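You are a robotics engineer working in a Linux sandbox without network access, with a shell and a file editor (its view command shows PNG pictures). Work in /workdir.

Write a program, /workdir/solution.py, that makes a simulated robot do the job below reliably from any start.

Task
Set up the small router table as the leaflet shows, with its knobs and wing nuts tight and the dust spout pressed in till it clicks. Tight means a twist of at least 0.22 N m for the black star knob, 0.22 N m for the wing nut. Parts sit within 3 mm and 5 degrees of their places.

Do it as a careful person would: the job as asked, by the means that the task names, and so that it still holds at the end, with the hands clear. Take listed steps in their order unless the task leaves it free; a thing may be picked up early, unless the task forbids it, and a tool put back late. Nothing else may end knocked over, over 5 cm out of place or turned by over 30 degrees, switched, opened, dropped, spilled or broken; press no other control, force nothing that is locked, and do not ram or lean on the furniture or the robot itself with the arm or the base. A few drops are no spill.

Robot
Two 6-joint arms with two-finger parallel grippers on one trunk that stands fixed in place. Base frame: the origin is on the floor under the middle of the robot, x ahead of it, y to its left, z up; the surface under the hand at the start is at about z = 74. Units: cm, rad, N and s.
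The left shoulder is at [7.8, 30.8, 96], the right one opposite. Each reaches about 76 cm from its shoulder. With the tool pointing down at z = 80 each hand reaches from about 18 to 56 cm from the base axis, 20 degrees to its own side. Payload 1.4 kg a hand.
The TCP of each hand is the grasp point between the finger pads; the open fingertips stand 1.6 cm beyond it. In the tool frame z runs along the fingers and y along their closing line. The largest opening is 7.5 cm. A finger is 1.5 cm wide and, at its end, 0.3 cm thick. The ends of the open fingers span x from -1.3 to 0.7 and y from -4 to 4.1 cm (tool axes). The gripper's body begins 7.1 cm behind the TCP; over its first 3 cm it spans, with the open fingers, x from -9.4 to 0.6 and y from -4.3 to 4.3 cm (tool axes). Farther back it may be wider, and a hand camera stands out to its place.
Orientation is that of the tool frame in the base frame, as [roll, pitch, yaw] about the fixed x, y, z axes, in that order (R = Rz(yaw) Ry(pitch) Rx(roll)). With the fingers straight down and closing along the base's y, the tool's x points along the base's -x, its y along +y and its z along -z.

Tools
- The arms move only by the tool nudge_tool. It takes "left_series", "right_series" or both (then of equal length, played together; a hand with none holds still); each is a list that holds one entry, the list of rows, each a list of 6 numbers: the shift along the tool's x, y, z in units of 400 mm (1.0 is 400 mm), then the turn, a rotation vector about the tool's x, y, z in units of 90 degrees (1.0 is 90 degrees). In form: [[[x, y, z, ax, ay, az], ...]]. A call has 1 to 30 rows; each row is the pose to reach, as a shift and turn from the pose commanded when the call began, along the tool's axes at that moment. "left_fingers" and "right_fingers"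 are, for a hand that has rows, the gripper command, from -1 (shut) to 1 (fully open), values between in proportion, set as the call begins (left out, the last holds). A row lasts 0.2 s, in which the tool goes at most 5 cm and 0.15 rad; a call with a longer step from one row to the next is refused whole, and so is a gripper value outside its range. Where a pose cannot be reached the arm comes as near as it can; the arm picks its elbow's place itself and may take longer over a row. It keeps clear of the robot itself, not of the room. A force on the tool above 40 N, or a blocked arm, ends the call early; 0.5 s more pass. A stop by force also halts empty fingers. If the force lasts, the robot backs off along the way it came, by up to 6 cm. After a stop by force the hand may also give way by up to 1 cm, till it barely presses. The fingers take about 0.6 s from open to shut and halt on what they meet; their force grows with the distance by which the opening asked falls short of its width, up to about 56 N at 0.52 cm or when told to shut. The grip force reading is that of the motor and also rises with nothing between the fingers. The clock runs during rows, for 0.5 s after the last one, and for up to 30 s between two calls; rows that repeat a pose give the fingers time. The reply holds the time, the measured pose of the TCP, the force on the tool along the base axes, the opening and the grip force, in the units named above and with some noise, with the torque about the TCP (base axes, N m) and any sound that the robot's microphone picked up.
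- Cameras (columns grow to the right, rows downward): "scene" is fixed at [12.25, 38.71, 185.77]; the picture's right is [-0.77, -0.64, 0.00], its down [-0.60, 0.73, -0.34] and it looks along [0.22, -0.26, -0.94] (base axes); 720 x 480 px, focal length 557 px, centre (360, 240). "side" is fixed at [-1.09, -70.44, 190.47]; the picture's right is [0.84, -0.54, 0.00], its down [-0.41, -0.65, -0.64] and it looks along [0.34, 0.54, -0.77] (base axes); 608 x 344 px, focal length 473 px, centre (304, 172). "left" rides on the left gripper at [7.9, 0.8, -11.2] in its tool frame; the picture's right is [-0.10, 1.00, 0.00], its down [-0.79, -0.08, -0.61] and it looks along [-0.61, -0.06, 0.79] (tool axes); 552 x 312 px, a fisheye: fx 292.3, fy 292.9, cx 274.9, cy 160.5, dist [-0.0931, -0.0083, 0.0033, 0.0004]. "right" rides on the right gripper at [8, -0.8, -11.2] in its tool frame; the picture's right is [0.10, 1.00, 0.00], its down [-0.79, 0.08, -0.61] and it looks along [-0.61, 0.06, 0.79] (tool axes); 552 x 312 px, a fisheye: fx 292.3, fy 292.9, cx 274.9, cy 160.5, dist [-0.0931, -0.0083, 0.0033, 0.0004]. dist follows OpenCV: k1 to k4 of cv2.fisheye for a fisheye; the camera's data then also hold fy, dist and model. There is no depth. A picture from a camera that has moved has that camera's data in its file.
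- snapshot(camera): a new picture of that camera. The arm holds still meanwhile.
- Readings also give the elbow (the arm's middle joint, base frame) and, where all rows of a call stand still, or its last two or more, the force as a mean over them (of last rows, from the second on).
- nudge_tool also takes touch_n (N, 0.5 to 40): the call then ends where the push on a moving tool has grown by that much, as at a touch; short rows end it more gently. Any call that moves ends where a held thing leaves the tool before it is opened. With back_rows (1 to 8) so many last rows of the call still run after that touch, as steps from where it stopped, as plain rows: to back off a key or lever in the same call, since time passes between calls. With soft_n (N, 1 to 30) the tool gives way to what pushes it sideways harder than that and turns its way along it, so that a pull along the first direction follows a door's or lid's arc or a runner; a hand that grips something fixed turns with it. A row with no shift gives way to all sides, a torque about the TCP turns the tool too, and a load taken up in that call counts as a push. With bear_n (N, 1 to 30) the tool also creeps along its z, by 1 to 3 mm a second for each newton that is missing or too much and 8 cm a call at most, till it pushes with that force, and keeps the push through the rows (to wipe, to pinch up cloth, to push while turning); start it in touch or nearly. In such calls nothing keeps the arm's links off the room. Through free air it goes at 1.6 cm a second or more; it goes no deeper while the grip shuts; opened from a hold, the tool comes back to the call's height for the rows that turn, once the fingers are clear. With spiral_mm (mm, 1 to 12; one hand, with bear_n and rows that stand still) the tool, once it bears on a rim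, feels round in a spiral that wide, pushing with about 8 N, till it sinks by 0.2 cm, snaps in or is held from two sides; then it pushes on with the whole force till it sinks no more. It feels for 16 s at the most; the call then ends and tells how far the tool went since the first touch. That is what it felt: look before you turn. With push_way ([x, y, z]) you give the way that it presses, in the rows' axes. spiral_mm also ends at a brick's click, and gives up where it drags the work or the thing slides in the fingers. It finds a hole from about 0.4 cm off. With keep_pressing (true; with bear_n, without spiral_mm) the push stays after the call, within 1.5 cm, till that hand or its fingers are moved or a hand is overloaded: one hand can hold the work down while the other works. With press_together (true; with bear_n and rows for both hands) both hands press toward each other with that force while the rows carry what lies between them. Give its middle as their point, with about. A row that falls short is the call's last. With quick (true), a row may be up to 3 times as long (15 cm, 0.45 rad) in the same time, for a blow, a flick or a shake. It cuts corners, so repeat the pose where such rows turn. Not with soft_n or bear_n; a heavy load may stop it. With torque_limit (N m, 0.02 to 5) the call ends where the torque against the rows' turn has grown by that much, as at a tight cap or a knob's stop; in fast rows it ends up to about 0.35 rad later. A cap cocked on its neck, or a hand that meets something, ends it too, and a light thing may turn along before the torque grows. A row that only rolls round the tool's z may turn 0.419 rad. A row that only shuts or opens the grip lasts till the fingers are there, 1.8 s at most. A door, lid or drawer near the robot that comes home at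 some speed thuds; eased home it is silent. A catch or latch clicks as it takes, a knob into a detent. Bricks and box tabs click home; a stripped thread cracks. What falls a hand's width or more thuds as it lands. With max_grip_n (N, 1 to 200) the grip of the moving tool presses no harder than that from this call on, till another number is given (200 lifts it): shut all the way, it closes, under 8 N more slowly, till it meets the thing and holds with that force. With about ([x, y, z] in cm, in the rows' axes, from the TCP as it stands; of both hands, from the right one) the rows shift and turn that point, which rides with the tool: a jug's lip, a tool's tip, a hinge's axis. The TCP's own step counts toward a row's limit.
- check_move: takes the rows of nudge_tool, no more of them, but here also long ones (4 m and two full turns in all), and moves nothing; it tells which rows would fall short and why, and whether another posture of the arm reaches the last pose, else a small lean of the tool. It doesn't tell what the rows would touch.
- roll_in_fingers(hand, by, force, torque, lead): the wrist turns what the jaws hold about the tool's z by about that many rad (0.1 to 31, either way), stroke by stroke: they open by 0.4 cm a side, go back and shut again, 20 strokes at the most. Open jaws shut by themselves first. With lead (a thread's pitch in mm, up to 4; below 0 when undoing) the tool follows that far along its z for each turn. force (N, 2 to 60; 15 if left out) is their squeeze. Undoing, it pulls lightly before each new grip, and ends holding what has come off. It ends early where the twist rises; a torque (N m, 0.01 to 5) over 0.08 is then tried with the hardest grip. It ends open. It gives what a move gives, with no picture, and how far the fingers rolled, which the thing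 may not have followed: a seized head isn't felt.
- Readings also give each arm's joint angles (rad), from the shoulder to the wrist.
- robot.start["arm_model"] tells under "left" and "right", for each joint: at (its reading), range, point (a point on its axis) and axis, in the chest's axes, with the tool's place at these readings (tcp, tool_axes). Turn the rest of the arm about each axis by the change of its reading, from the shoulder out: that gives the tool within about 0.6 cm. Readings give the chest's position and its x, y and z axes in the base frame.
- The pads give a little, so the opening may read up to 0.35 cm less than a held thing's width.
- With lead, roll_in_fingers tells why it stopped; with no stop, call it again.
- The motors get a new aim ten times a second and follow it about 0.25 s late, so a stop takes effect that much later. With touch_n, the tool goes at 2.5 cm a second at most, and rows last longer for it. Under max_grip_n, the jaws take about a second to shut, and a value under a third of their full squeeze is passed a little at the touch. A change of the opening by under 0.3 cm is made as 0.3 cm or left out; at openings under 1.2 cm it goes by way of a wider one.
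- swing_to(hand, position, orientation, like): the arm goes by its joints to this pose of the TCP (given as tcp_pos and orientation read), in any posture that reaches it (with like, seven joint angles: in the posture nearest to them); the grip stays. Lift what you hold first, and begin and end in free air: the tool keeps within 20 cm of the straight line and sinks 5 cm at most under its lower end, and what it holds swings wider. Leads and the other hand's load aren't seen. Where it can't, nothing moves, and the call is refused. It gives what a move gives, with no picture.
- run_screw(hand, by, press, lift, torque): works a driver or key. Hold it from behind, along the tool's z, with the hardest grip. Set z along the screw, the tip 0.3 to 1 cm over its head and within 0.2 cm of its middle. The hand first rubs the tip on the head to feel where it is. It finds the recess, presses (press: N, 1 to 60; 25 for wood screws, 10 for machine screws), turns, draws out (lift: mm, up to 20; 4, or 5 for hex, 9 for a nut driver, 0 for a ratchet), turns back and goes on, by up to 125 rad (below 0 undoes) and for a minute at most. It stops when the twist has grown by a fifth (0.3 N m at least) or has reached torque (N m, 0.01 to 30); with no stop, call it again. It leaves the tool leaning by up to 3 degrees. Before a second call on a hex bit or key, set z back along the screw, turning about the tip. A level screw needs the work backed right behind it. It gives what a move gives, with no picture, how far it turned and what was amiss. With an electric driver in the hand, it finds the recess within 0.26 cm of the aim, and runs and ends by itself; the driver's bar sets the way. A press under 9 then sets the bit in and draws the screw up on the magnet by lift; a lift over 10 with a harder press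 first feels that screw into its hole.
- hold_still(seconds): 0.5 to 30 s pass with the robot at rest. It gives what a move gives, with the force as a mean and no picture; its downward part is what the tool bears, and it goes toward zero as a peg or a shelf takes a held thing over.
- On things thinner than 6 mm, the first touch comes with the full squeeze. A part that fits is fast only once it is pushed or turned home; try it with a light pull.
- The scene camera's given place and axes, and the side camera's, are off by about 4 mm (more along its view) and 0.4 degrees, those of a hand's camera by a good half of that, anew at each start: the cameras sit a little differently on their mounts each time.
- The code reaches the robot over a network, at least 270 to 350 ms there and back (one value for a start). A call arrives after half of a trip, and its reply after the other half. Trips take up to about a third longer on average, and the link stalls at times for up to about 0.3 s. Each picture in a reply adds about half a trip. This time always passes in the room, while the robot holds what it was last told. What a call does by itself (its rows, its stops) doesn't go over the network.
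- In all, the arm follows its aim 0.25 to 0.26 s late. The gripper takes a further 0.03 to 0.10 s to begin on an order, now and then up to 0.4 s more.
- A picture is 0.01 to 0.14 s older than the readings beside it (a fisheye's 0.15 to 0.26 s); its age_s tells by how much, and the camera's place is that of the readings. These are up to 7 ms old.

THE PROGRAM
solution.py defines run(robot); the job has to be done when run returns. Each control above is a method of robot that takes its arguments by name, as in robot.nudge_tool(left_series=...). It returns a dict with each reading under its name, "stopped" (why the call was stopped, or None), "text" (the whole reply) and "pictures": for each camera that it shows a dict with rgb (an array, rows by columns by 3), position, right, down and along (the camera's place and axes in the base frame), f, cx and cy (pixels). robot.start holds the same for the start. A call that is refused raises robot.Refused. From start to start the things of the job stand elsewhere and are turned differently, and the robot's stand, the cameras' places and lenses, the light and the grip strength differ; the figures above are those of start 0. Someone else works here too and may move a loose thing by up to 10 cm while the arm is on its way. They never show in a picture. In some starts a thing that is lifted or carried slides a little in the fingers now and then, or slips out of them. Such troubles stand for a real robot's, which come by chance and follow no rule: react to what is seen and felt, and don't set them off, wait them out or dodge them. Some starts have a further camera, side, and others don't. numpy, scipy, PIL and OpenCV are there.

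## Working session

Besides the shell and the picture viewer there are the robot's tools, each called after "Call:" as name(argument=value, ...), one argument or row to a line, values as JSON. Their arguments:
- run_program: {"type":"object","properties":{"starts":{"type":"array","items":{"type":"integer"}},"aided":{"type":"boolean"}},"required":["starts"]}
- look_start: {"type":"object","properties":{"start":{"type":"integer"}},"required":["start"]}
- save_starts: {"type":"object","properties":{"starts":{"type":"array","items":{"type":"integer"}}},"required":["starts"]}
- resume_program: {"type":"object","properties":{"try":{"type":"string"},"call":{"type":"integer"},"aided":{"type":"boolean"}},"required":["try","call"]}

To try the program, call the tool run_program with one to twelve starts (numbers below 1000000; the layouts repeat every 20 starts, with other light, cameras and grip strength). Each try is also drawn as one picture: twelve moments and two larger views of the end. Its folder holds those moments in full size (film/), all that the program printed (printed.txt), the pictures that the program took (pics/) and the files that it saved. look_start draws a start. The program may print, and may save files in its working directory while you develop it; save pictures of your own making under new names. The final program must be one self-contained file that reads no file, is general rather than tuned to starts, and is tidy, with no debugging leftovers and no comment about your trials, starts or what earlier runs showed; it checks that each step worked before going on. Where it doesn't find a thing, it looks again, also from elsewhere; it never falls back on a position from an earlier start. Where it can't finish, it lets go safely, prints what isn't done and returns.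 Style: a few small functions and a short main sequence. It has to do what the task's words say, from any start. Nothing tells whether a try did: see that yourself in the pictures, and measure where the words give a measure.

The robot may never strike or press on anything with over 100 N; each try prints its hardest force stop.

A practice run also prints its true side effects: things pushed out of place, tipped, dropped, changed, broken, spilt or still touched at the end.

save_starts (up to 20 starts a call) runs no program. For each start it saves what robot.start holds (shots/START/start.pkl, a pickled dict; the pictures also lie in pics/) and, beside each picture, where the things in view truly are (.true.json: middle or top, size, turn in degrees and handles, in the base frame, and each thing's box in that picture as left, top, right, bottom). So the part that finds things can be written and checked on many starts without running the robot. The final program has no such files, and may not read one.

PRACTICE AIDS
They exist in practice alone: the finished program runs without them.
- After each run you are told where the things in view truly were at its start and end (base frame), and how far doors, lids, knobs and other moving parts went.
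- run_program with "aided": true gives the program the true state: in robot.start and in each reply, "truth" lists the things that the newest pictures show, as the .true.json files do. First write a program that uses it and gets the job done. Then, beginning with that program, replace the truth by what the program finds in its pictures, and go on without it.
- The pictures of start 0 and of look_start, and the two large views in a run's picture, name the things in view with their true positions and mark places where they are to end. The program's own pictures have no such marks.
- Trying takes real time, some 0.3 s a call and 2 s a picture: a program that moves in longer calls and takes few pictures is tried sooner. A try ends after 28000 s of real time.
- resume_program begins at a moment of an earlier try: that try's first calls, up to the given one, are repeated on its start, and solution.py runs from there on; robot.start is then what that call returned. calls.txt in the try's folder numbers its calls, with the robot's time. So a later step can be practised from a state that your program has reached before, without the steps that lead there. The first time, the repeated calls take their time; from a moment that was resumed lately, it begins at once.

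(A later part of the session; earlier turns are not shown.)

```bash
cd /workdir && wc -l src/*.py && cat build.py && cat src/j_hand.py
```

```text
   90 src/a_geo.py
  141 src/b_body.py
  149 src/c_cam.py
   52 src/d_kin.py
  178 src/e_arm.py
  124 src/f_kinds.py
   94 src/g_find.py
  168 src/h_plan.py
  217 src/i_see.py
  278 src/j_hand.py
  304 src/k_job.py
 1795 total
"""build.py main.py [run_dir call]  -> dev solution.py"""
import sys,glob,pickle,base64,zlib,json
src=''.join(open(f).read() for f in sorted(glob.glob('src/*.py')))
out=src.replace('def run(robot)','def final_run(robot)')+'\n'+open('dev_head.py').read()
blob=None;call=0
if len(sys.argv)>2:
    call=int(sys.argv[3]); blob=base64.b64encode(zlib.compress(pickle.load(open(f'runs/{sys.argv[2]}/log.pkl','rb'))['states'][call]))
out+=f'\nBLOB={blob!r}\nBLOB=BLOB and zlib.decompress(base64.b64decode(BLOB)); DEV.calls={call}\n'
out+=open(sys.argv[1]).read()
open('solution.py','w').write(out); compile(out,'solution.py','exec')


# ---------------------------------------------------------------- moving things about

def approach(shop, arm, part, G, width):
    """Puts the open fingers round a part for grasp G, looking at it on the way."""
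    travel(shop, arm, hands_at(part, part.T, G) @ shift(z=-4), width + LEAD)
    for back in (4, 2.2):
        arm.arrive(hands_at(part, part.T, G) @ shift(z=-back), 1)
        sight_part(shop, arm, part)
    if arm.solve(hands_at(part, part.T, G))[2] > .45:
        arm.press(shift(z=-.1) @ hands_at(part, part.T, G), speed=1)
    arm.arrive(hands_at(part, part.T, G), .65)


def back_off(arm, opening):
    arm.grip(opening)
    arm.line(arm.hand() @ shift(z=-4), 1.5)


def seize(shop, arm, part, G, width):
    approach(shop, arm, part, G, width)
    arm.grip(0)
    log('grip', part.name, arm.width, rd(arm))  #dev
    if arm.width < .6 or abs(arm.width - width) > dict(nut=1.1, block=.35).get(part.name, .55):
        part.score = -1
        back_off(arm, width + LEAD)
        raise Trouble(f'the fingers missed the {part.name}')
    aimed = between(np.eye(4), inv(arm.hand()) @ part.T @ G)
    part.origin, sunk = part.T, (width - arm.width) * abs(G[2, 1])  # a finger may sink between a nut's wings
    part.gripped = part.T = shift(aimed[0], 0, aimed[2]) @ turn(Y, aimed[4]) @ inv(G) @ shift(z=sunk / 2)
    shop.things.remove(part)
    arm.held = part


def pick(shop, arm, part, G, width):
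    seize(shop, arm, part, G, width)
    arm.line(shift(z=2) @ arm.hand() @ shift(z=-1), 1.5)
    sight_held(arm, arm.look())


def release(shop, arm):
    part, opening = arm.held, arm.width + 1.3
    part.T, arm.held = arm.hand() @ part.T, None
    shop.things.append(part)
    back_off(arm, opening)


def put(shop, arm, T):
    """Sets the held part down on the bench."""
    part = arm.held
    travel(shop, arm, shift(z=2) @ T @ inv(part.T) @ shift(z=-1))
    with suppress(Trouble):
        sight_held(arm, arm.look())
    arm.line(shift(z=.6) @ T @ inv(part.T), 1.5)
    arm.press(shift(z=-.15) @ T @ inv(part.T))
    release(shop, arm)
    part.T = level(part.T, T)


def rolled(part, steps):
    """So much of these steps as goes across a lying round part: it rolls, and only half as far."""
    across = np.cross(part.T[:3, 2], Z) * (len(part.kind.spins) > 6)
    return (steps @ across)[..., None] * across


def stroke(part, step, hold):
    """The fingertips' way in drawing a part by this step: over the start, start, end, over the end. With hold, they press
    on its top, so much of the way from the middle of its bulk to its leading edge; without, they set down behind it."""
    bulk, rolls = max(part.body.corners, key=lambda corners: ConvexHull(corners).volume), rolled(part, step)
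    middle, way, outline = at(part.T, bulk.mean(0)) - rolls / 4, unit(step - rolls), at(part.T, part.body.edges[:, :3])
    if hold is None:
        end = np.r_[(middle + way * ((outline - middle) @ way).min() + step)[:2], max(outline[:, 2].min(), outline[:, 2].max() - 1.5)]
        start = end - step - 1.5 * way
    else:
        columns = middle + np.arange(0, 16, .5)[:, None, None] * way + np.arange(5, -1, -.05)[:, None] * Z
        hits = part.gaps(columns) < 0
        column = int(hold * hits.any(1).argmin())
        start = columns[column, hits[column].argmax()]
        end = start + step
    over = (outline[:, 2].max() + .6 - start[2]) * Z
    return shift(*np.array([start + over, start, end, end + over]).T)


def in_the_way(shop, mover, gaps, margin):
    """For the ways that a thing may be drawn, given a function for its gaps to another thing along each (way, moment):
    what the things in each way cost, and these things."""
    blocking = {thing: near.min(1) < np.minimum(margin, near[:, 0] - .1) for thing in shop.others(mover) for near in [gaps(thing)]}
    costs = sum(blocked * (5 if thing in shop.loose() and thing.name != 'fence' else 999) for thing, blocked in blocking.items())
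    return costs, lambda way: [thing for thing in blocking if blocking[thing][way]]


def drag_tool(arm, tips, opening, things):
    """The cost and the pose of the hand, from its fingertips, with which they go this way most easily."""
    rolls, leans, sides = combinations(np.arange(-6, 7) * .3, np.arange(-1, 22) * .06, np.arange(-3, 4) * .25)
    tools = turn(Z, arm.bearing(tips[1, :3, 3]) + sides) @ turn(Y, -leans) @ DOWN @ turn(Z, rolls)
    tools = tools @ shift(*np.tanh(5 * tools[:, 2, :2].T) * [[.55], [.3 + opening / 2]], -1.5)  # the tips' lower corner bears
    q = arm.solve(np.array([tips[0] @ tools @ shift(z=-4), tips[1:3].mean(0) @ tools, *tips[1:, None] @ tools]))
    chosen = np.isfinite(strain(q).sum(0))
    edgewise = 10 * tools[:, 2, 0] ** 2 * (not opening)  # shut fingers that press with their edge slip off
    q, cost = q[:, chosen], (leans ** 2 + sides ** 2 + .1 * rolls ** 2 + edgewise)[chosen] + arm.dislike(q[2, chosen])
    gap, bench = clearances(arm, q, gripper_balls(opening), things, 1)
    cost += (strain(q) + np.where((gap < 0) | (bench < -.15), np.inf, (1 - gap) ** 2)).sum(0)
    return (cost.min(), tools[chosen][cost.argmin()]) if len(cost) else (np.inf, None)


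def best_drag(shop, arm, part):
    """A step along the bench that makes the part easier to take: its cost, the step, how to hold the part, the hand's
    pose from its fingertips, and the parts in the way."""
    steps = at(turn(Z, np.arange(32) * pi / 16), np.outer([2.6, *range(4, 23, 2)], X)).reshape(-1, 3)
    steps = steps[norm(rolled(part, steps), axis=1) < 2.7]
    ways, gains = at(part.T, part.body.edges[::7, :3]) + steps[:, None, None] * np.linspace(0, 1, 9)[:, None, None], steps - rolled(part, steps) / 2
    costs, blocking = in_the_way(shop, part, lambda thing: thing.gaps(ways).min(2), .5)
    costs = costs + grasp_costs(arm, part, shift(*gains.T) @ part.T, shop.others(part), grasps(part))[0].min((1, 2)).clip(0, 5)
    costs += .3 * (arm.distance(part.middle() + gains) - 46).clip(0) + .05 * norm(steps, axis=1)
    costs += 999 * (inside(shop.bench, ways[:, -1]).min(1) < min(.5, inside(shop.bench, ways[0, 0]).min()))
    slippery = 8 * (part.name in ('knob', 'nut', 'guard'))
    holds = {None: 999 * (norm(rolled(part, np.eye(3))) > .5), .2: 1.5 + slippery, .7: 3 + slippery}
    for cost, k, hold in sorted(((cost + poor, k, hold) for k, cost in enumerate(costs) for hold, poor in holds.items()), key=lambda way: way[0])[:400]:
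        step = steps[k] * min(1, (5 if holds[None] else 8) / norm(steps[k]))
        effort, tool = drag_tool(arm, stroke(part, step, hold), 0 if hold else 1, shop.others(part, *blocking(k)))
        if cost + effort < 999:
            log('drag', part.name, arm.name, step, 'hold', hold, 'cost', cost.round(1), effort.round(1), [t.name for t in blocking(k)], 'lean', np.degrees(np.arccos(-tool[2, 2])).round())  #dev
            return cost + effort, step, hold, tool, blocking(k)
    return np.inf,


def drag(shop, part):
    """Draws a part along the bench with the fingertips, after clearing its way. Gives it as it is seen then."""
    cost, *plan = min(((*best_drag(shop, arm, part), arm) for arm in shop.arms if arm.distance(part.middle()) < 80), key=lambda plan: plan[0], default=[np.inf])
    if cost == np.inf:
        raise Trouble(f'the {part.name} is out of reach')
    step, hold, tool, blocking, arm = plan
    if blocking:
        stow(shop, blocking[0], [Thing(part.name, shift(*step * k + [x, y, 0]) @ part.T) for k in (0, 1, 2) for x, y in ring(3, n=4)])
        return examine(shop, part)
    travel(shop, arm, stroke(part, step, hold)[0] @ tool @ shift(z=-4), .01 if hold else 1)
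    arm.arrive(stroke(part, step, hold)[0] @ tool @ shift(z=-4), 1)
    sight_part(shop, arm, part)
    (above, start, end, after), before, weight = stroke(part, step, hold) @ tool, part.middle(), (5 if hold else 1.5) * Z
    arm.line(above, 1)
    arm.press(start, -weight)
    posture = arm.q
    log('pressed', between(start, arm.hand()) * [10, 10, 10, 1e3, 1e3, 1e3], rd(arm))  #dev
    arm.press(end, .7 * weight[2] * unit(step) - weight, .8)
    log('drawn', (arm.hand() @ inv(tool) - end @ inv(tool))[:3, 3] * 10, rd(arm))  #dev
    arm.line(shift(z=2) @ arm.hand() @ shift(z=-3) if hold else after, 1)
    part.T = shift(*step - rolled(part, step) / 2) @ part.T
    part = examine(shop, part)
    log('dragged', step, part and part.middle() - before)  #dev
    if part and (part.middle() - before) @ step < .25 * step @ step:
        arm.spurned.append(posture)
    return part


def carry(shop, part, place, keep_off=()):
    """Takes the part toward its place on the table, and leaves it in the left hand once it is held fit to go there.
    Gives the place as the part is turned. Without a place, the part goes to a free spot."""
    name = part.name
    for _ in range(15):
        goal = None if place is None else shop.table.T @ place
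        leg = first_leg(shop, part, goal, keep_off)
        if leg is None:
            part = free(shop, part, goal)
        else:
            arm, G, width, target, last = leg
            pick(shop, arm, part, G, width)
            if last:
                return inv(shop.table.T) @ target
            put(shop, arm, target)
            part = examine(shop, part)
        if part is None:
            raise Trouble(f'the {name} is lost from sight')
        if leg and goal is None:
            return None
    raise Trouble(f'the {name} did not get where it should')


def free(shop, part, goal):
    """For a part with no way to its goal: moves a neighbour or the table if that is in the way, or else drags the part.
    Gives the part as it is seen then."""
    near = sorted(set(shop.loose()) - {part}, key=lambda thing: part.gaps(thing.middle(), 20))[:3 * (goal is not None)]
    for count, neighbour in enumerate(near, 1):
        leg = first_leg(shop, part, goal, ignored=near[:count])
        if leg:
            stow(shop, neighbour, [Thing(part.name, shift(x, y) @ T) for T in (part.T, leg[3]) for x, y in ring(4, n=6)])
            return examine(shop, part)
    if not part.on_top() and first_leg(shop, part, goal, ignored=[shop.table]) and bring_table(shop, part):
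        return examine(shop, part)
    return drag(shop, part)


def stow(shop, part, keep_off):
    shop.stowed += 1
    if shop.stowed > 9:
        raise Trouble('too much is in the way')
    part = examine(shop, part)
    if part:
        carry(shop, part, None, keep_off)


def hauled(T, studs, steps):
    """The poses that the table goes through as these studs are drawn by these steps; it trails behind."""
    poses = [T @ shift(*0 * studs.T)]
    for _ in range(6):
        arms = (poses[-1][:, :3, :3] @ studs[..., None])[..., 0] * [1, 1, 0]
        angles, pivots = np.cross(arms, steps / 6)[:, 2] / (16 ** 2 + (arms ** 2).sum(1)), poses[-1][:, :3, 3] + arms
        poses.append(shift(*(pivots + steps / 6).T) @ turn(Z, angles) @ shift(*-pivots.T) @ poses[-1])
    return np.stack(poses, 1)


def best_haul(shop, cramped):
    """How to draw the table so that the next places come within the left arm's reach, and a cramped part gets room:
    the stud, its step, the table's poses and the parts in the way. None if there is no need, or no way."""
    arm, table, names = shop.arms[0], shop.table, [name for name, _ in shop.steps]
    reach = np.array([dict(fence=56, guard=56, block=56).get(name, 49) for name in names])
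    fence_first = 'fence' in names and all(first_leg(shop, fence, table.T @ FENCE) for fence in shop.named('fence'))
    places, soon = [place[:3, 3] for _, place in shop.steps], 1 if fence_first else 4
    if 'riser' not in names or (arm.distance(at(table.T, places)) < reach)[:soon].all() and not cramped:
        return None
    studs = STUDS[[True, True, names.count('washer') > 1, 'washer' in names]]
    k, ways, lengths = combinations(np.arange(len(studs)), np.arange(36) * pi / 18, np.arange(0, 19, 2))
    studs, steps = studs[k], lengths[:, None] * turn(Z, ways)[:, :3, 0]
    poses = hauled(table.T, studs, steps)
    rim, beyond = at(poses, table.body.edges[:216:4, :3] - 7.6 * Z), (arm.distance(at(poses[:, -1], places)) - reach + 2).clip(0)
    cost = lengths / 4 + 3 * beyond[:, :soon].sum(1) + .5 * beyond.sum(1) + (arm.distance(at(table.T, studs)) - 52).clip(0)
    cost += (1 - inside(shop.bench, rim[:, -1]).min(1)).clip(0) ** 3 / 4 + 20 * poses[:, -1, 0, 0] ** 2
    cost += 3 * (25.5 - arm.distance(at(poses[:, -1], places))).clip(0).sum(1)  # the camera needs room by the shoulder
    if cramped:
        cost += 4 * (8 - norm(rim[:, -1] - cramped.middle(), axis=2).min(1)).clip(0) + 99 * (cramped.gaps(rim).min((1, 2)) < min(2, cramped.gaps(rim[0, 0]).min() - .1))
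    clearing, blocking = in_the_way(shop, table, lambda thing: thing.gaps(rim).min(2), 2)
    best = (cost + clearing).argmin()
    log('haul', studs[best], steps[best], 'cost', cost[best].round(1), 'far', beyond[best].round(), 'yaw', np.degrees(between(table.T, poses[best, -1])[5]).round(), 'edge', inside(shop.bench, rim[best, -1]).min().round(1), [t.name for t in blocking(best)])  #dev
    if lengths[best]:
        return studs[best], steps[best], poses[best], blocking(best)


def haul(shop, stud, step):
    """Draws the table by a stud."""
    arm, handle = shop.arms[0], Thing('stud', shift(*at(shop.table.T, stud)))
    choice = grasps(handle)
    bare = shop.table.without(lambda corners: norm(corners.mean(0)[:2] - stud[:2]) < .1)
    costs = grasp_costs(arm, handle, handle.T[None], shop.others(shop.table) + [bare], choice)[1, 0]
    ends = shift(*step) @ handle.T @ handle.kind.spins[:, None] @ choice[0]
    costs += strain(arm.solve(ends))
    if np.isinf(costs.min()):
        raise Trouble('the table cannot be taken hold of')
    spin, g = np.unravel_index(costs.argmin(), costs.shape)
    G = handle.kind.spins[spin] @ choice[0][g]
    travel(shop, arm, hands_at(handle, handle.T, G) @ shift(z=-4), 2.8)
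    if sight_table(shop, arm, arm.look(), .3) is None:
        raise Trouble('the table is not where it was')
    start = hands_at(handle, shift(*at(shop.table.T, stud)), G)
    arm.line(start, 1)
    arm.grip(0)
    log('stud', arm.width)  #dev
    arm.press(shift(*step) @ start, 7 * unit(step), 1)
    log('hauled', between(shift(*step) @ start, arm.hand()) * [10, 10, 10, 1e3, 1e3, 1e3], rd(arm))  #dev
    arm.relax()
    shop.table.T = hauled(shop.table.T, stud[None], between(start, arm.hand())[None, :3] * [1, 1, 0])[0, -1]
    back_off(arm, 2.8)


def bring_table(shop, cramped=None):
    """Draws the table nearer, or away from a cramped part, if need be; its way is cleared first. Tells whether it moved."""
    before = shop.table.T
    for _ in range(6):
        plan = best_haul(shop, cramped)
        if plan is None:
            break
        stud, step, poses, blocking = plan
        if blocking:
            stow(shop, blocking[0], [Thing('table', T @ shift(x, y)) for T in poses[2::2] for x, y in ring(2, n=4)])
            continue
        haul(shop, stud, step)
        if not look_at_table(shop, shop.arms[0], 1):
            raise Trouble('the table is not where it should be')
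    return norm(between(before, shop.table.T)[:2]) > 1
```

```bash
cd /workdir && cat src/k_job.py
```

```text
# ---------------------------------------------------------------- fitting the parts

def hover(shop, arm, place, height):
    """Brings the held part so high above its place. Gives the pose of that place, as the hand's camera has it."""
    for _ in range(2):
        view = arm.look()
        table = sight_table(shop, arm, view)
        sight_held(arm, view)
        if table is None:
            raise Trouble('the table is not where it was')
        arm.line(shift(z=height) @ table @ place @ inv(arm.held.T), 1)
    return table @ place


def height_over(arm, seat):
    return (arm.hand() @ arm.held.T)[2, 3] - seat[2, 3]


def touched(arm, rise):
    """Corrects the held part's distance from the camera, as a touch shows it to be so much higher."""
    part, hand = arm.held, arm.hand()
    ray = part.body.middle(hand @ part.T) - arm.camera()[:3, 3]
    part.T, part.gripped = (inv(hand) @ slid(hand @ T, ray, .8 * np.clip(rise, -.3, .3)) for T in (part.T, part.gripped))


def likeliest(misses):
    """Where a hole most likely is after these misses, from where it was seen; along the hand's x and y."""
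    places = plane((-.5, -.4), (.51, .41), 0, .025)[..., :2].reshape(-1, 2)
    chance = (1 + ((places / [.3, .2]) ** 2).sum(1)) ** -3
    for miss in misses:
        chance *= 1 - .55 * np.exp(-((places - miss) ** 2).sum(1) / .1 ** 2)
    return places[chance.argmax()]


def start_on(shop, arm, place):
    """Sets the held part on its studs, its thread or its holes, feeling about if need be. Gives the seat that it found."""
    part, top, misses, drift = arm.held, arm.held.kind.travel, [], np.zeros(3)
    travel(shop, arm, shift(z=top + 1.3) @ shop.table.T @ place @ inv(part.T))
    for n in range(15 if part.name in THREADS else 35):
        if n % 5 == 0:
            arm.line(shift(z=top + .6) @ shop.table.T @ place @ inv(part.T), 1)
            middle = hover(shop, arm, place, top + .5)
        axes = (middle @ inv(part.T))[:2, :2]
        seat = shift(*axes @ likeliest(misses)) @ middle
        arm.line(shift(*(top + .3) * Z - drift) @ seat @ inv(part.T), 1)
        arm.press(shift(*(top - .6) * Z - drift) @ seat @ inv(part.T), -2 * Z * (n > 2), .3)
        log('peck', part.name, n, between(middle, arm.hand() @ part.T) * [10, 10, 10, 1e3, 1e3, 1e3], rd(arm), tru(shop, part.name, place, True), 'aim', between(middle, seat)[:2] * 10, 'drift', drift[:2] * 10)  #dev
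        if part.name not in THREADS and height_over(arm, seat) < top - .35:
            return seat
        misses.append(between(middle, arm.hand() @ part.T)[:2] @ axes)
        drift = (drift + .3 * between(seat, arm.hand() @ part.T)[:3] * [1, 1, 0]).clip(-.25, .25)
        touched(arm, top - height_over(arm, seat))
        if part.name in THREADS and thread_takes(arm, seat):
            return seat
    raise Trouble(f'the {part.name} does not go in')


def twist(arm, seat, start, end):
    """Turns the hand clockwise about a thread's axis; start and end are (angle, height)."""
    angles, heights = np.linspace(start, end, int(abs(end[0] - start[0]) / .12) + 2)[1:].T
    arm.follow(arm.solve(seat @ shift(z=heights) @ turn(Z, -angles) @ inv(arm.held.T)))


def thread_takes(arm, seat):
    """Gives the held part a short turn and a light pull. Tells whether it holds."""
    height = arm.held.kind.travel - .4
    twist(arm, seat, (0, height), (min(.8, 1.9 - arm.q[5]), height))
    arm.relax()
    arm.held.fast = arm.holds()
    return arm.held.fast


def reach_round(arm, seat, start, end):
    """Opens the fingers, turns them about a thread's axis and grips again."""
    arm.relax()
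    arm.grip(5.1)
    twist(arm, seat, start, end)
    arm.grip(0)


def take_hub(arm, seat, height):
    """Changes the grip on a nut from its wings' tips, which slip under a twist, to its hub."""
    quarter, drop = np.copysign(pi / 2, arm.q[5] + .1), at(inv(arm.held.T), TIPS)[:, 2].min() - .3
    reach_round(arm, seat, (0, height), (-quarter, height - drop))
    arm.held.T = arm.held.T @ shift(z=drop) @ turn(Z, -quarter)


def screw_down(arm, seat):
    """Turns the held part clockwise, half a turn at a time, till it is tight."""
    part, lead = arm.held, THREADS[arm.held.name] / (2 * pi)
    seat = seat @ turn(Z, between(seat, arm.hand() @ part.T)[5])
    angle, height, tight = 0, part.kind.travel - lead * part.turned, False
    arm.press(seat @ shift(z=height) @ inv(part.T))
    if part.name == 'nut':
        take_hub(arm, seat, height)
    while not tight:
        if arm.q[5] > 1.4:
            reach_round(arm, seat, (angle, height), (angle - pi, height))
            angle -= pi
        if height < -.25 or arm.width < .6:
            part.fast, part.turned = (True, part.turned) if height > -.25 else (False, 0)
            raise Trouble(f'the {part.name} does not get tight')
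        step = min(1.6 - arm.q[5], max(height / lead - 6, .3))
        part.turned += step
        twist(arm, seat, (angle, height), (angle + step, height - lead * step))
        angle, height = angle + step, height - lead * step
        tight = arm.reply[arm.name + '_moment'][2] > .38
        log('screw', round(angle, 2), round(height * 10, 2), between(seat @ shift(z=height) @ turn(Z, -angle), arm.hand() @ part.T) * [10, 10, 10, 1e3, 1e3, 1e3], rd(arm))  #dev
    arm.relax()


def regrip(arm):
    """Lets the held part straighten in its seat."""
    arm.relax()
    arm.grip(arm.width + 1)
    arm.grip(0)


def press_home(arm, seat):
    """Presses the held part down, harder and harder, till it sits."""
    for n, force in enumerate((0, 4, 8, 2, 6, 12)):
        if n == 3:
            regrip(arm)
        arm.press(shift(z=-.05) @ seat @ inv(arm.held.T), -force * Z)
        log('press', force, between(seat, arm.hand() @ arm.held.T) * [10, 10, 10, 1e3, 1e3, 1e3], rd(arm))  #dev
        if height_over(arm, seat) < .15:
            break
    arm.relax()


def snap_in(arm, seat):
    """Presses the held spout down till it clicks."""
    arm.press(seat @ inv(arm.held.T), -3 * Z)
    for _ in range(4):
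        regrip(arm)
        hand = arm.hand()
        for force in (10, 18, 22, 26, 30):
            if not arm.held.clicked:
                arm.press(hand, -force * Z)
                log('press', force, between(hand, arm.hand()) * [10, 10, 10, 1e3, 1e3, 1e3], rd(arm), arm.reply.get('heard'))  #dev
        arm.press(hand)
        if arm.held.clicked:
            return
    raise Trouble('the spout does not click')


def sits(shop, arm, part, place):
    """Tells whether the hand's camera shows the part in its place."""
    view, part.T = arm.look(), shop.table.T @ place
    table = sight_table(shop, arm, view)
    if table is None:
        return False
    seen, share, _ = locate(view, part.body, table @ place, within(.2, .2, .15, .02, .02, .1), ASTRAY, shop.cover(part))
    log('check', part.name, round(share, 2), between(table @ place, seen) * [10, 10, 10, 57, 57, 57], tru(shop, part.name, place))  #dev
    shot('check', view, part, seen)  #dev
    return share > part.kind.share and norm(between(table @ place, seen)[:3]) < .35


def check(shop, arm, part, place):
    """Sees whether the part sits in its place, if need be from elsewhere."""
    for _ in range(3):
        if sits(shop, arm, part, place):
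            return
        arm.spurned.append(arm.q)
        travel(shop, arm, viewpoint(shop, arm, at(part.T, part.body.edges[::7, :3]), 18), 7.5)
    raise Trouble(f'the {part.name} does not sit in its place')


def left_on(shop, arm, name, place):
    """Looks for a part that was left at this place, on its way home. Gives it, or None."""
    part = next((part for part in shop.named(name) if part.fast), Thing(name, shop.table.T @ place))
    travel(shop, arm, viewpoint(shop, arm, at(shop.table.T @ place, part.body.edges[::7, :3]), 16), 7.5)
    view = arm.look()
    table = sight_table(shop, arm, view)
    if table is None:
        raise Trouble('the table is not where it was')
    poses = [table @ place @ shift(z=height) @ spin for height in np.arange(0, part.kind.travel + .2, .4)
             for spin in part.kind.lying(np.eye(4), .15 if name in THREADS else 7)]
    seen, share, _ = max((refine(view, part.body, T, within(.1, .1, .3, .02, .02, .1), [(shop.table.body, table)]) for T in poses), key=lambda fit: fit[1])
    log('left on', name, round(share, 2), between(table @ place, seen) * [10, 10, 10, 57, 57, 57], tru(shop, name, place))  #dev
    shot('left', view, part, seen)  #dev
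    shop.things = shop.others(part)
    if share > .55 or part.fast and (part.score > 0 or share > .35):
        part.T = shop.table.T @ inv(table) @ seen
        shop.things = [thing for thing in shop.things if thing.name != name or thing.gaps(part.middle()) > 1] + [part]
        return part


def take_over(shop, arm, part, place):
    """Grips a part that was left on its way home. Gives its seat."""
    choice = grasps(part)
    costs = grasp_costs(arm, part, part.T[None], shop.others(part), choice, .1)[0, 0]
    spin, g = np.unravel_index(costs.argmin(), costs.shape)
    seize(shop, arm, part, part.kind.spins[spin] @ choice[0][g], choice[1][g])
    seat = level(arm.hand() @ part.T, shop.table.T @ place)
    return shift(*(shop.table.T @ place)[:3, 3] - seat[:3, 3]) @ seat


def fit(shop):
    """Does the next step, and makes the part one with the table."""
    (name, place), arm = shop.steps[0], shop.arms[0]
    part = left_on(shop, arm, name, place) if shop.begun else None
    if not part:
        shop.begun = False
        bring_table(shop)
        place, shop.begun = carry(shop, seek(shop, name), place), True
        freeze(shop, ('held', place))  #dev
    seat = take_over(shop, arm, part, place) if part else start_on(shop, arm, place)
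    part = arm.held
    dict(knob=screw_down, nut=screw_down, spout=snap_in).get(name, press_home)(arm, seat)
    release(shop, arm)
    if name in THREADS:
        place = place @ turn(Z, between(shop.table.T @ place, part.T)[5])
    elif not part.clicked:
        check(shop, arm, part, place)
    log('DONE', name, tru(shop, name, place, True))  #dev
    shop.things.remove(part)
    shop.table.body, shop.begun = shop.table.body.joined(part.body, place, name == 'fence'), False


def set_aside(shop, arm):
    """Puts the held part down where there is room; one that does not come off the table stays there."""
    part = arm.held
    part.fast = part.fast or part.name in (*THREADS, 'spout') and arm.holds()
    if part.fast:
        return release(shop, arm)
    arm.line(shift(z=3) @ arm.hand(), 1)
    poses = np.array([part.origin, *stages(shop, part, shop.things)])
    costs = grasp_costs(arm, part, poses, shop.things, (inv(part.T)[None], np.array([arm.width]), np.zeros(1)))[1, ..., 0]
    stage, spin = np.unravel_index(costs.argmin(), costs.shape)
    T = poses[stage] @ part.kind.spins[spin]
    arm.spurned.append(arm.solve(T @ inv(part.T)))
    put(shop, arm, T)


def lower(shop, arm):
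    """Sets the held part down on whatever is under it."""
    points = at(arm.hand() @ arm.held.T, arm.held.body.edges[::5, :3]) - np.arange(0, 40, .2)[:, None, None] * Z
    meets = (np.minimum(gaps_to(shop.things, points), points[..., 2] - BENCH) < 0).any(1)
    arm.press(shift(z=-.2 * meets.argmax()) @ arm.hand(), speed=1)
    release(shop, arm)


def let_go(shop, arm):
    """Empties the hand and draws it back."""
    arm.settle()
    for way in [set_aside] * 4 + [lower] * 2:
        with suppress(Trouble):
            if arm.held and not arm.held.fast:
                arm.grip(0)
                arm.held = arm.held if arm.width > .6 else None
            if arm.held:
                way(shop, arm)
    with suppress(Trouble):
        if not arm.held and (gaps_to(shop.things, arm.hand()[:3, 3]) < 3 or arm.hand()[2, 3] < BENCH + 6):
            back_off(arm, arm.width + 1.5)


def persist(shop, step):
    """Does a step; after any trouble it lets go, looks over the bench and tries again."""
    for arm in shop.arms:
        arm.spurned = []
    for attempt in range(9):
        shop.stowed = 0
        try:
            if attempt:
                survey(shop)
            return step(shop)
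        except Exception as error:
            log('TROUBLE', error if isinstance(error, Trouble) else traceback.format_exc())  #dev
            reason = str(error)
        for arm in shop.arms:
            arm.spurned.append(arm.q)
            let_go(shop, arm)
    raise Trouble(reason)


def get_ready(shop):
    for arm in shop.arms:
        arm.settle()
    survey(shop)
    for arm in shop.arms:
        calibrate(shop, arm)
    take_stock(shop)
    leftmost = max(at(thing.T, thing.body.edges[:, :3])[:, 1].max() for thing in shop.loose() + [shop.table])
    shop.things.append(Thing('stores', shift(0, leftmost + 5, BENCH)))


def run(robot):
    shop = Shop(robot)
    try:
        persist(shop, get_ready)
        while shop.steps:
            freeze(shop, len(STEPS) - len(shop.steps))  #dev
            persist(shop, fit)
            shop.steps.pop(0)
    except Trouble as trouble:
        log('GAVE UP', trouble)  #dev
        print(f'Stopped, as {trouble}. Not done:', ', '.join(name for name, _ in shop.steps))
    for arm in shop.arms:
        with suppress(Trouble):
            park(shop, arm)
```

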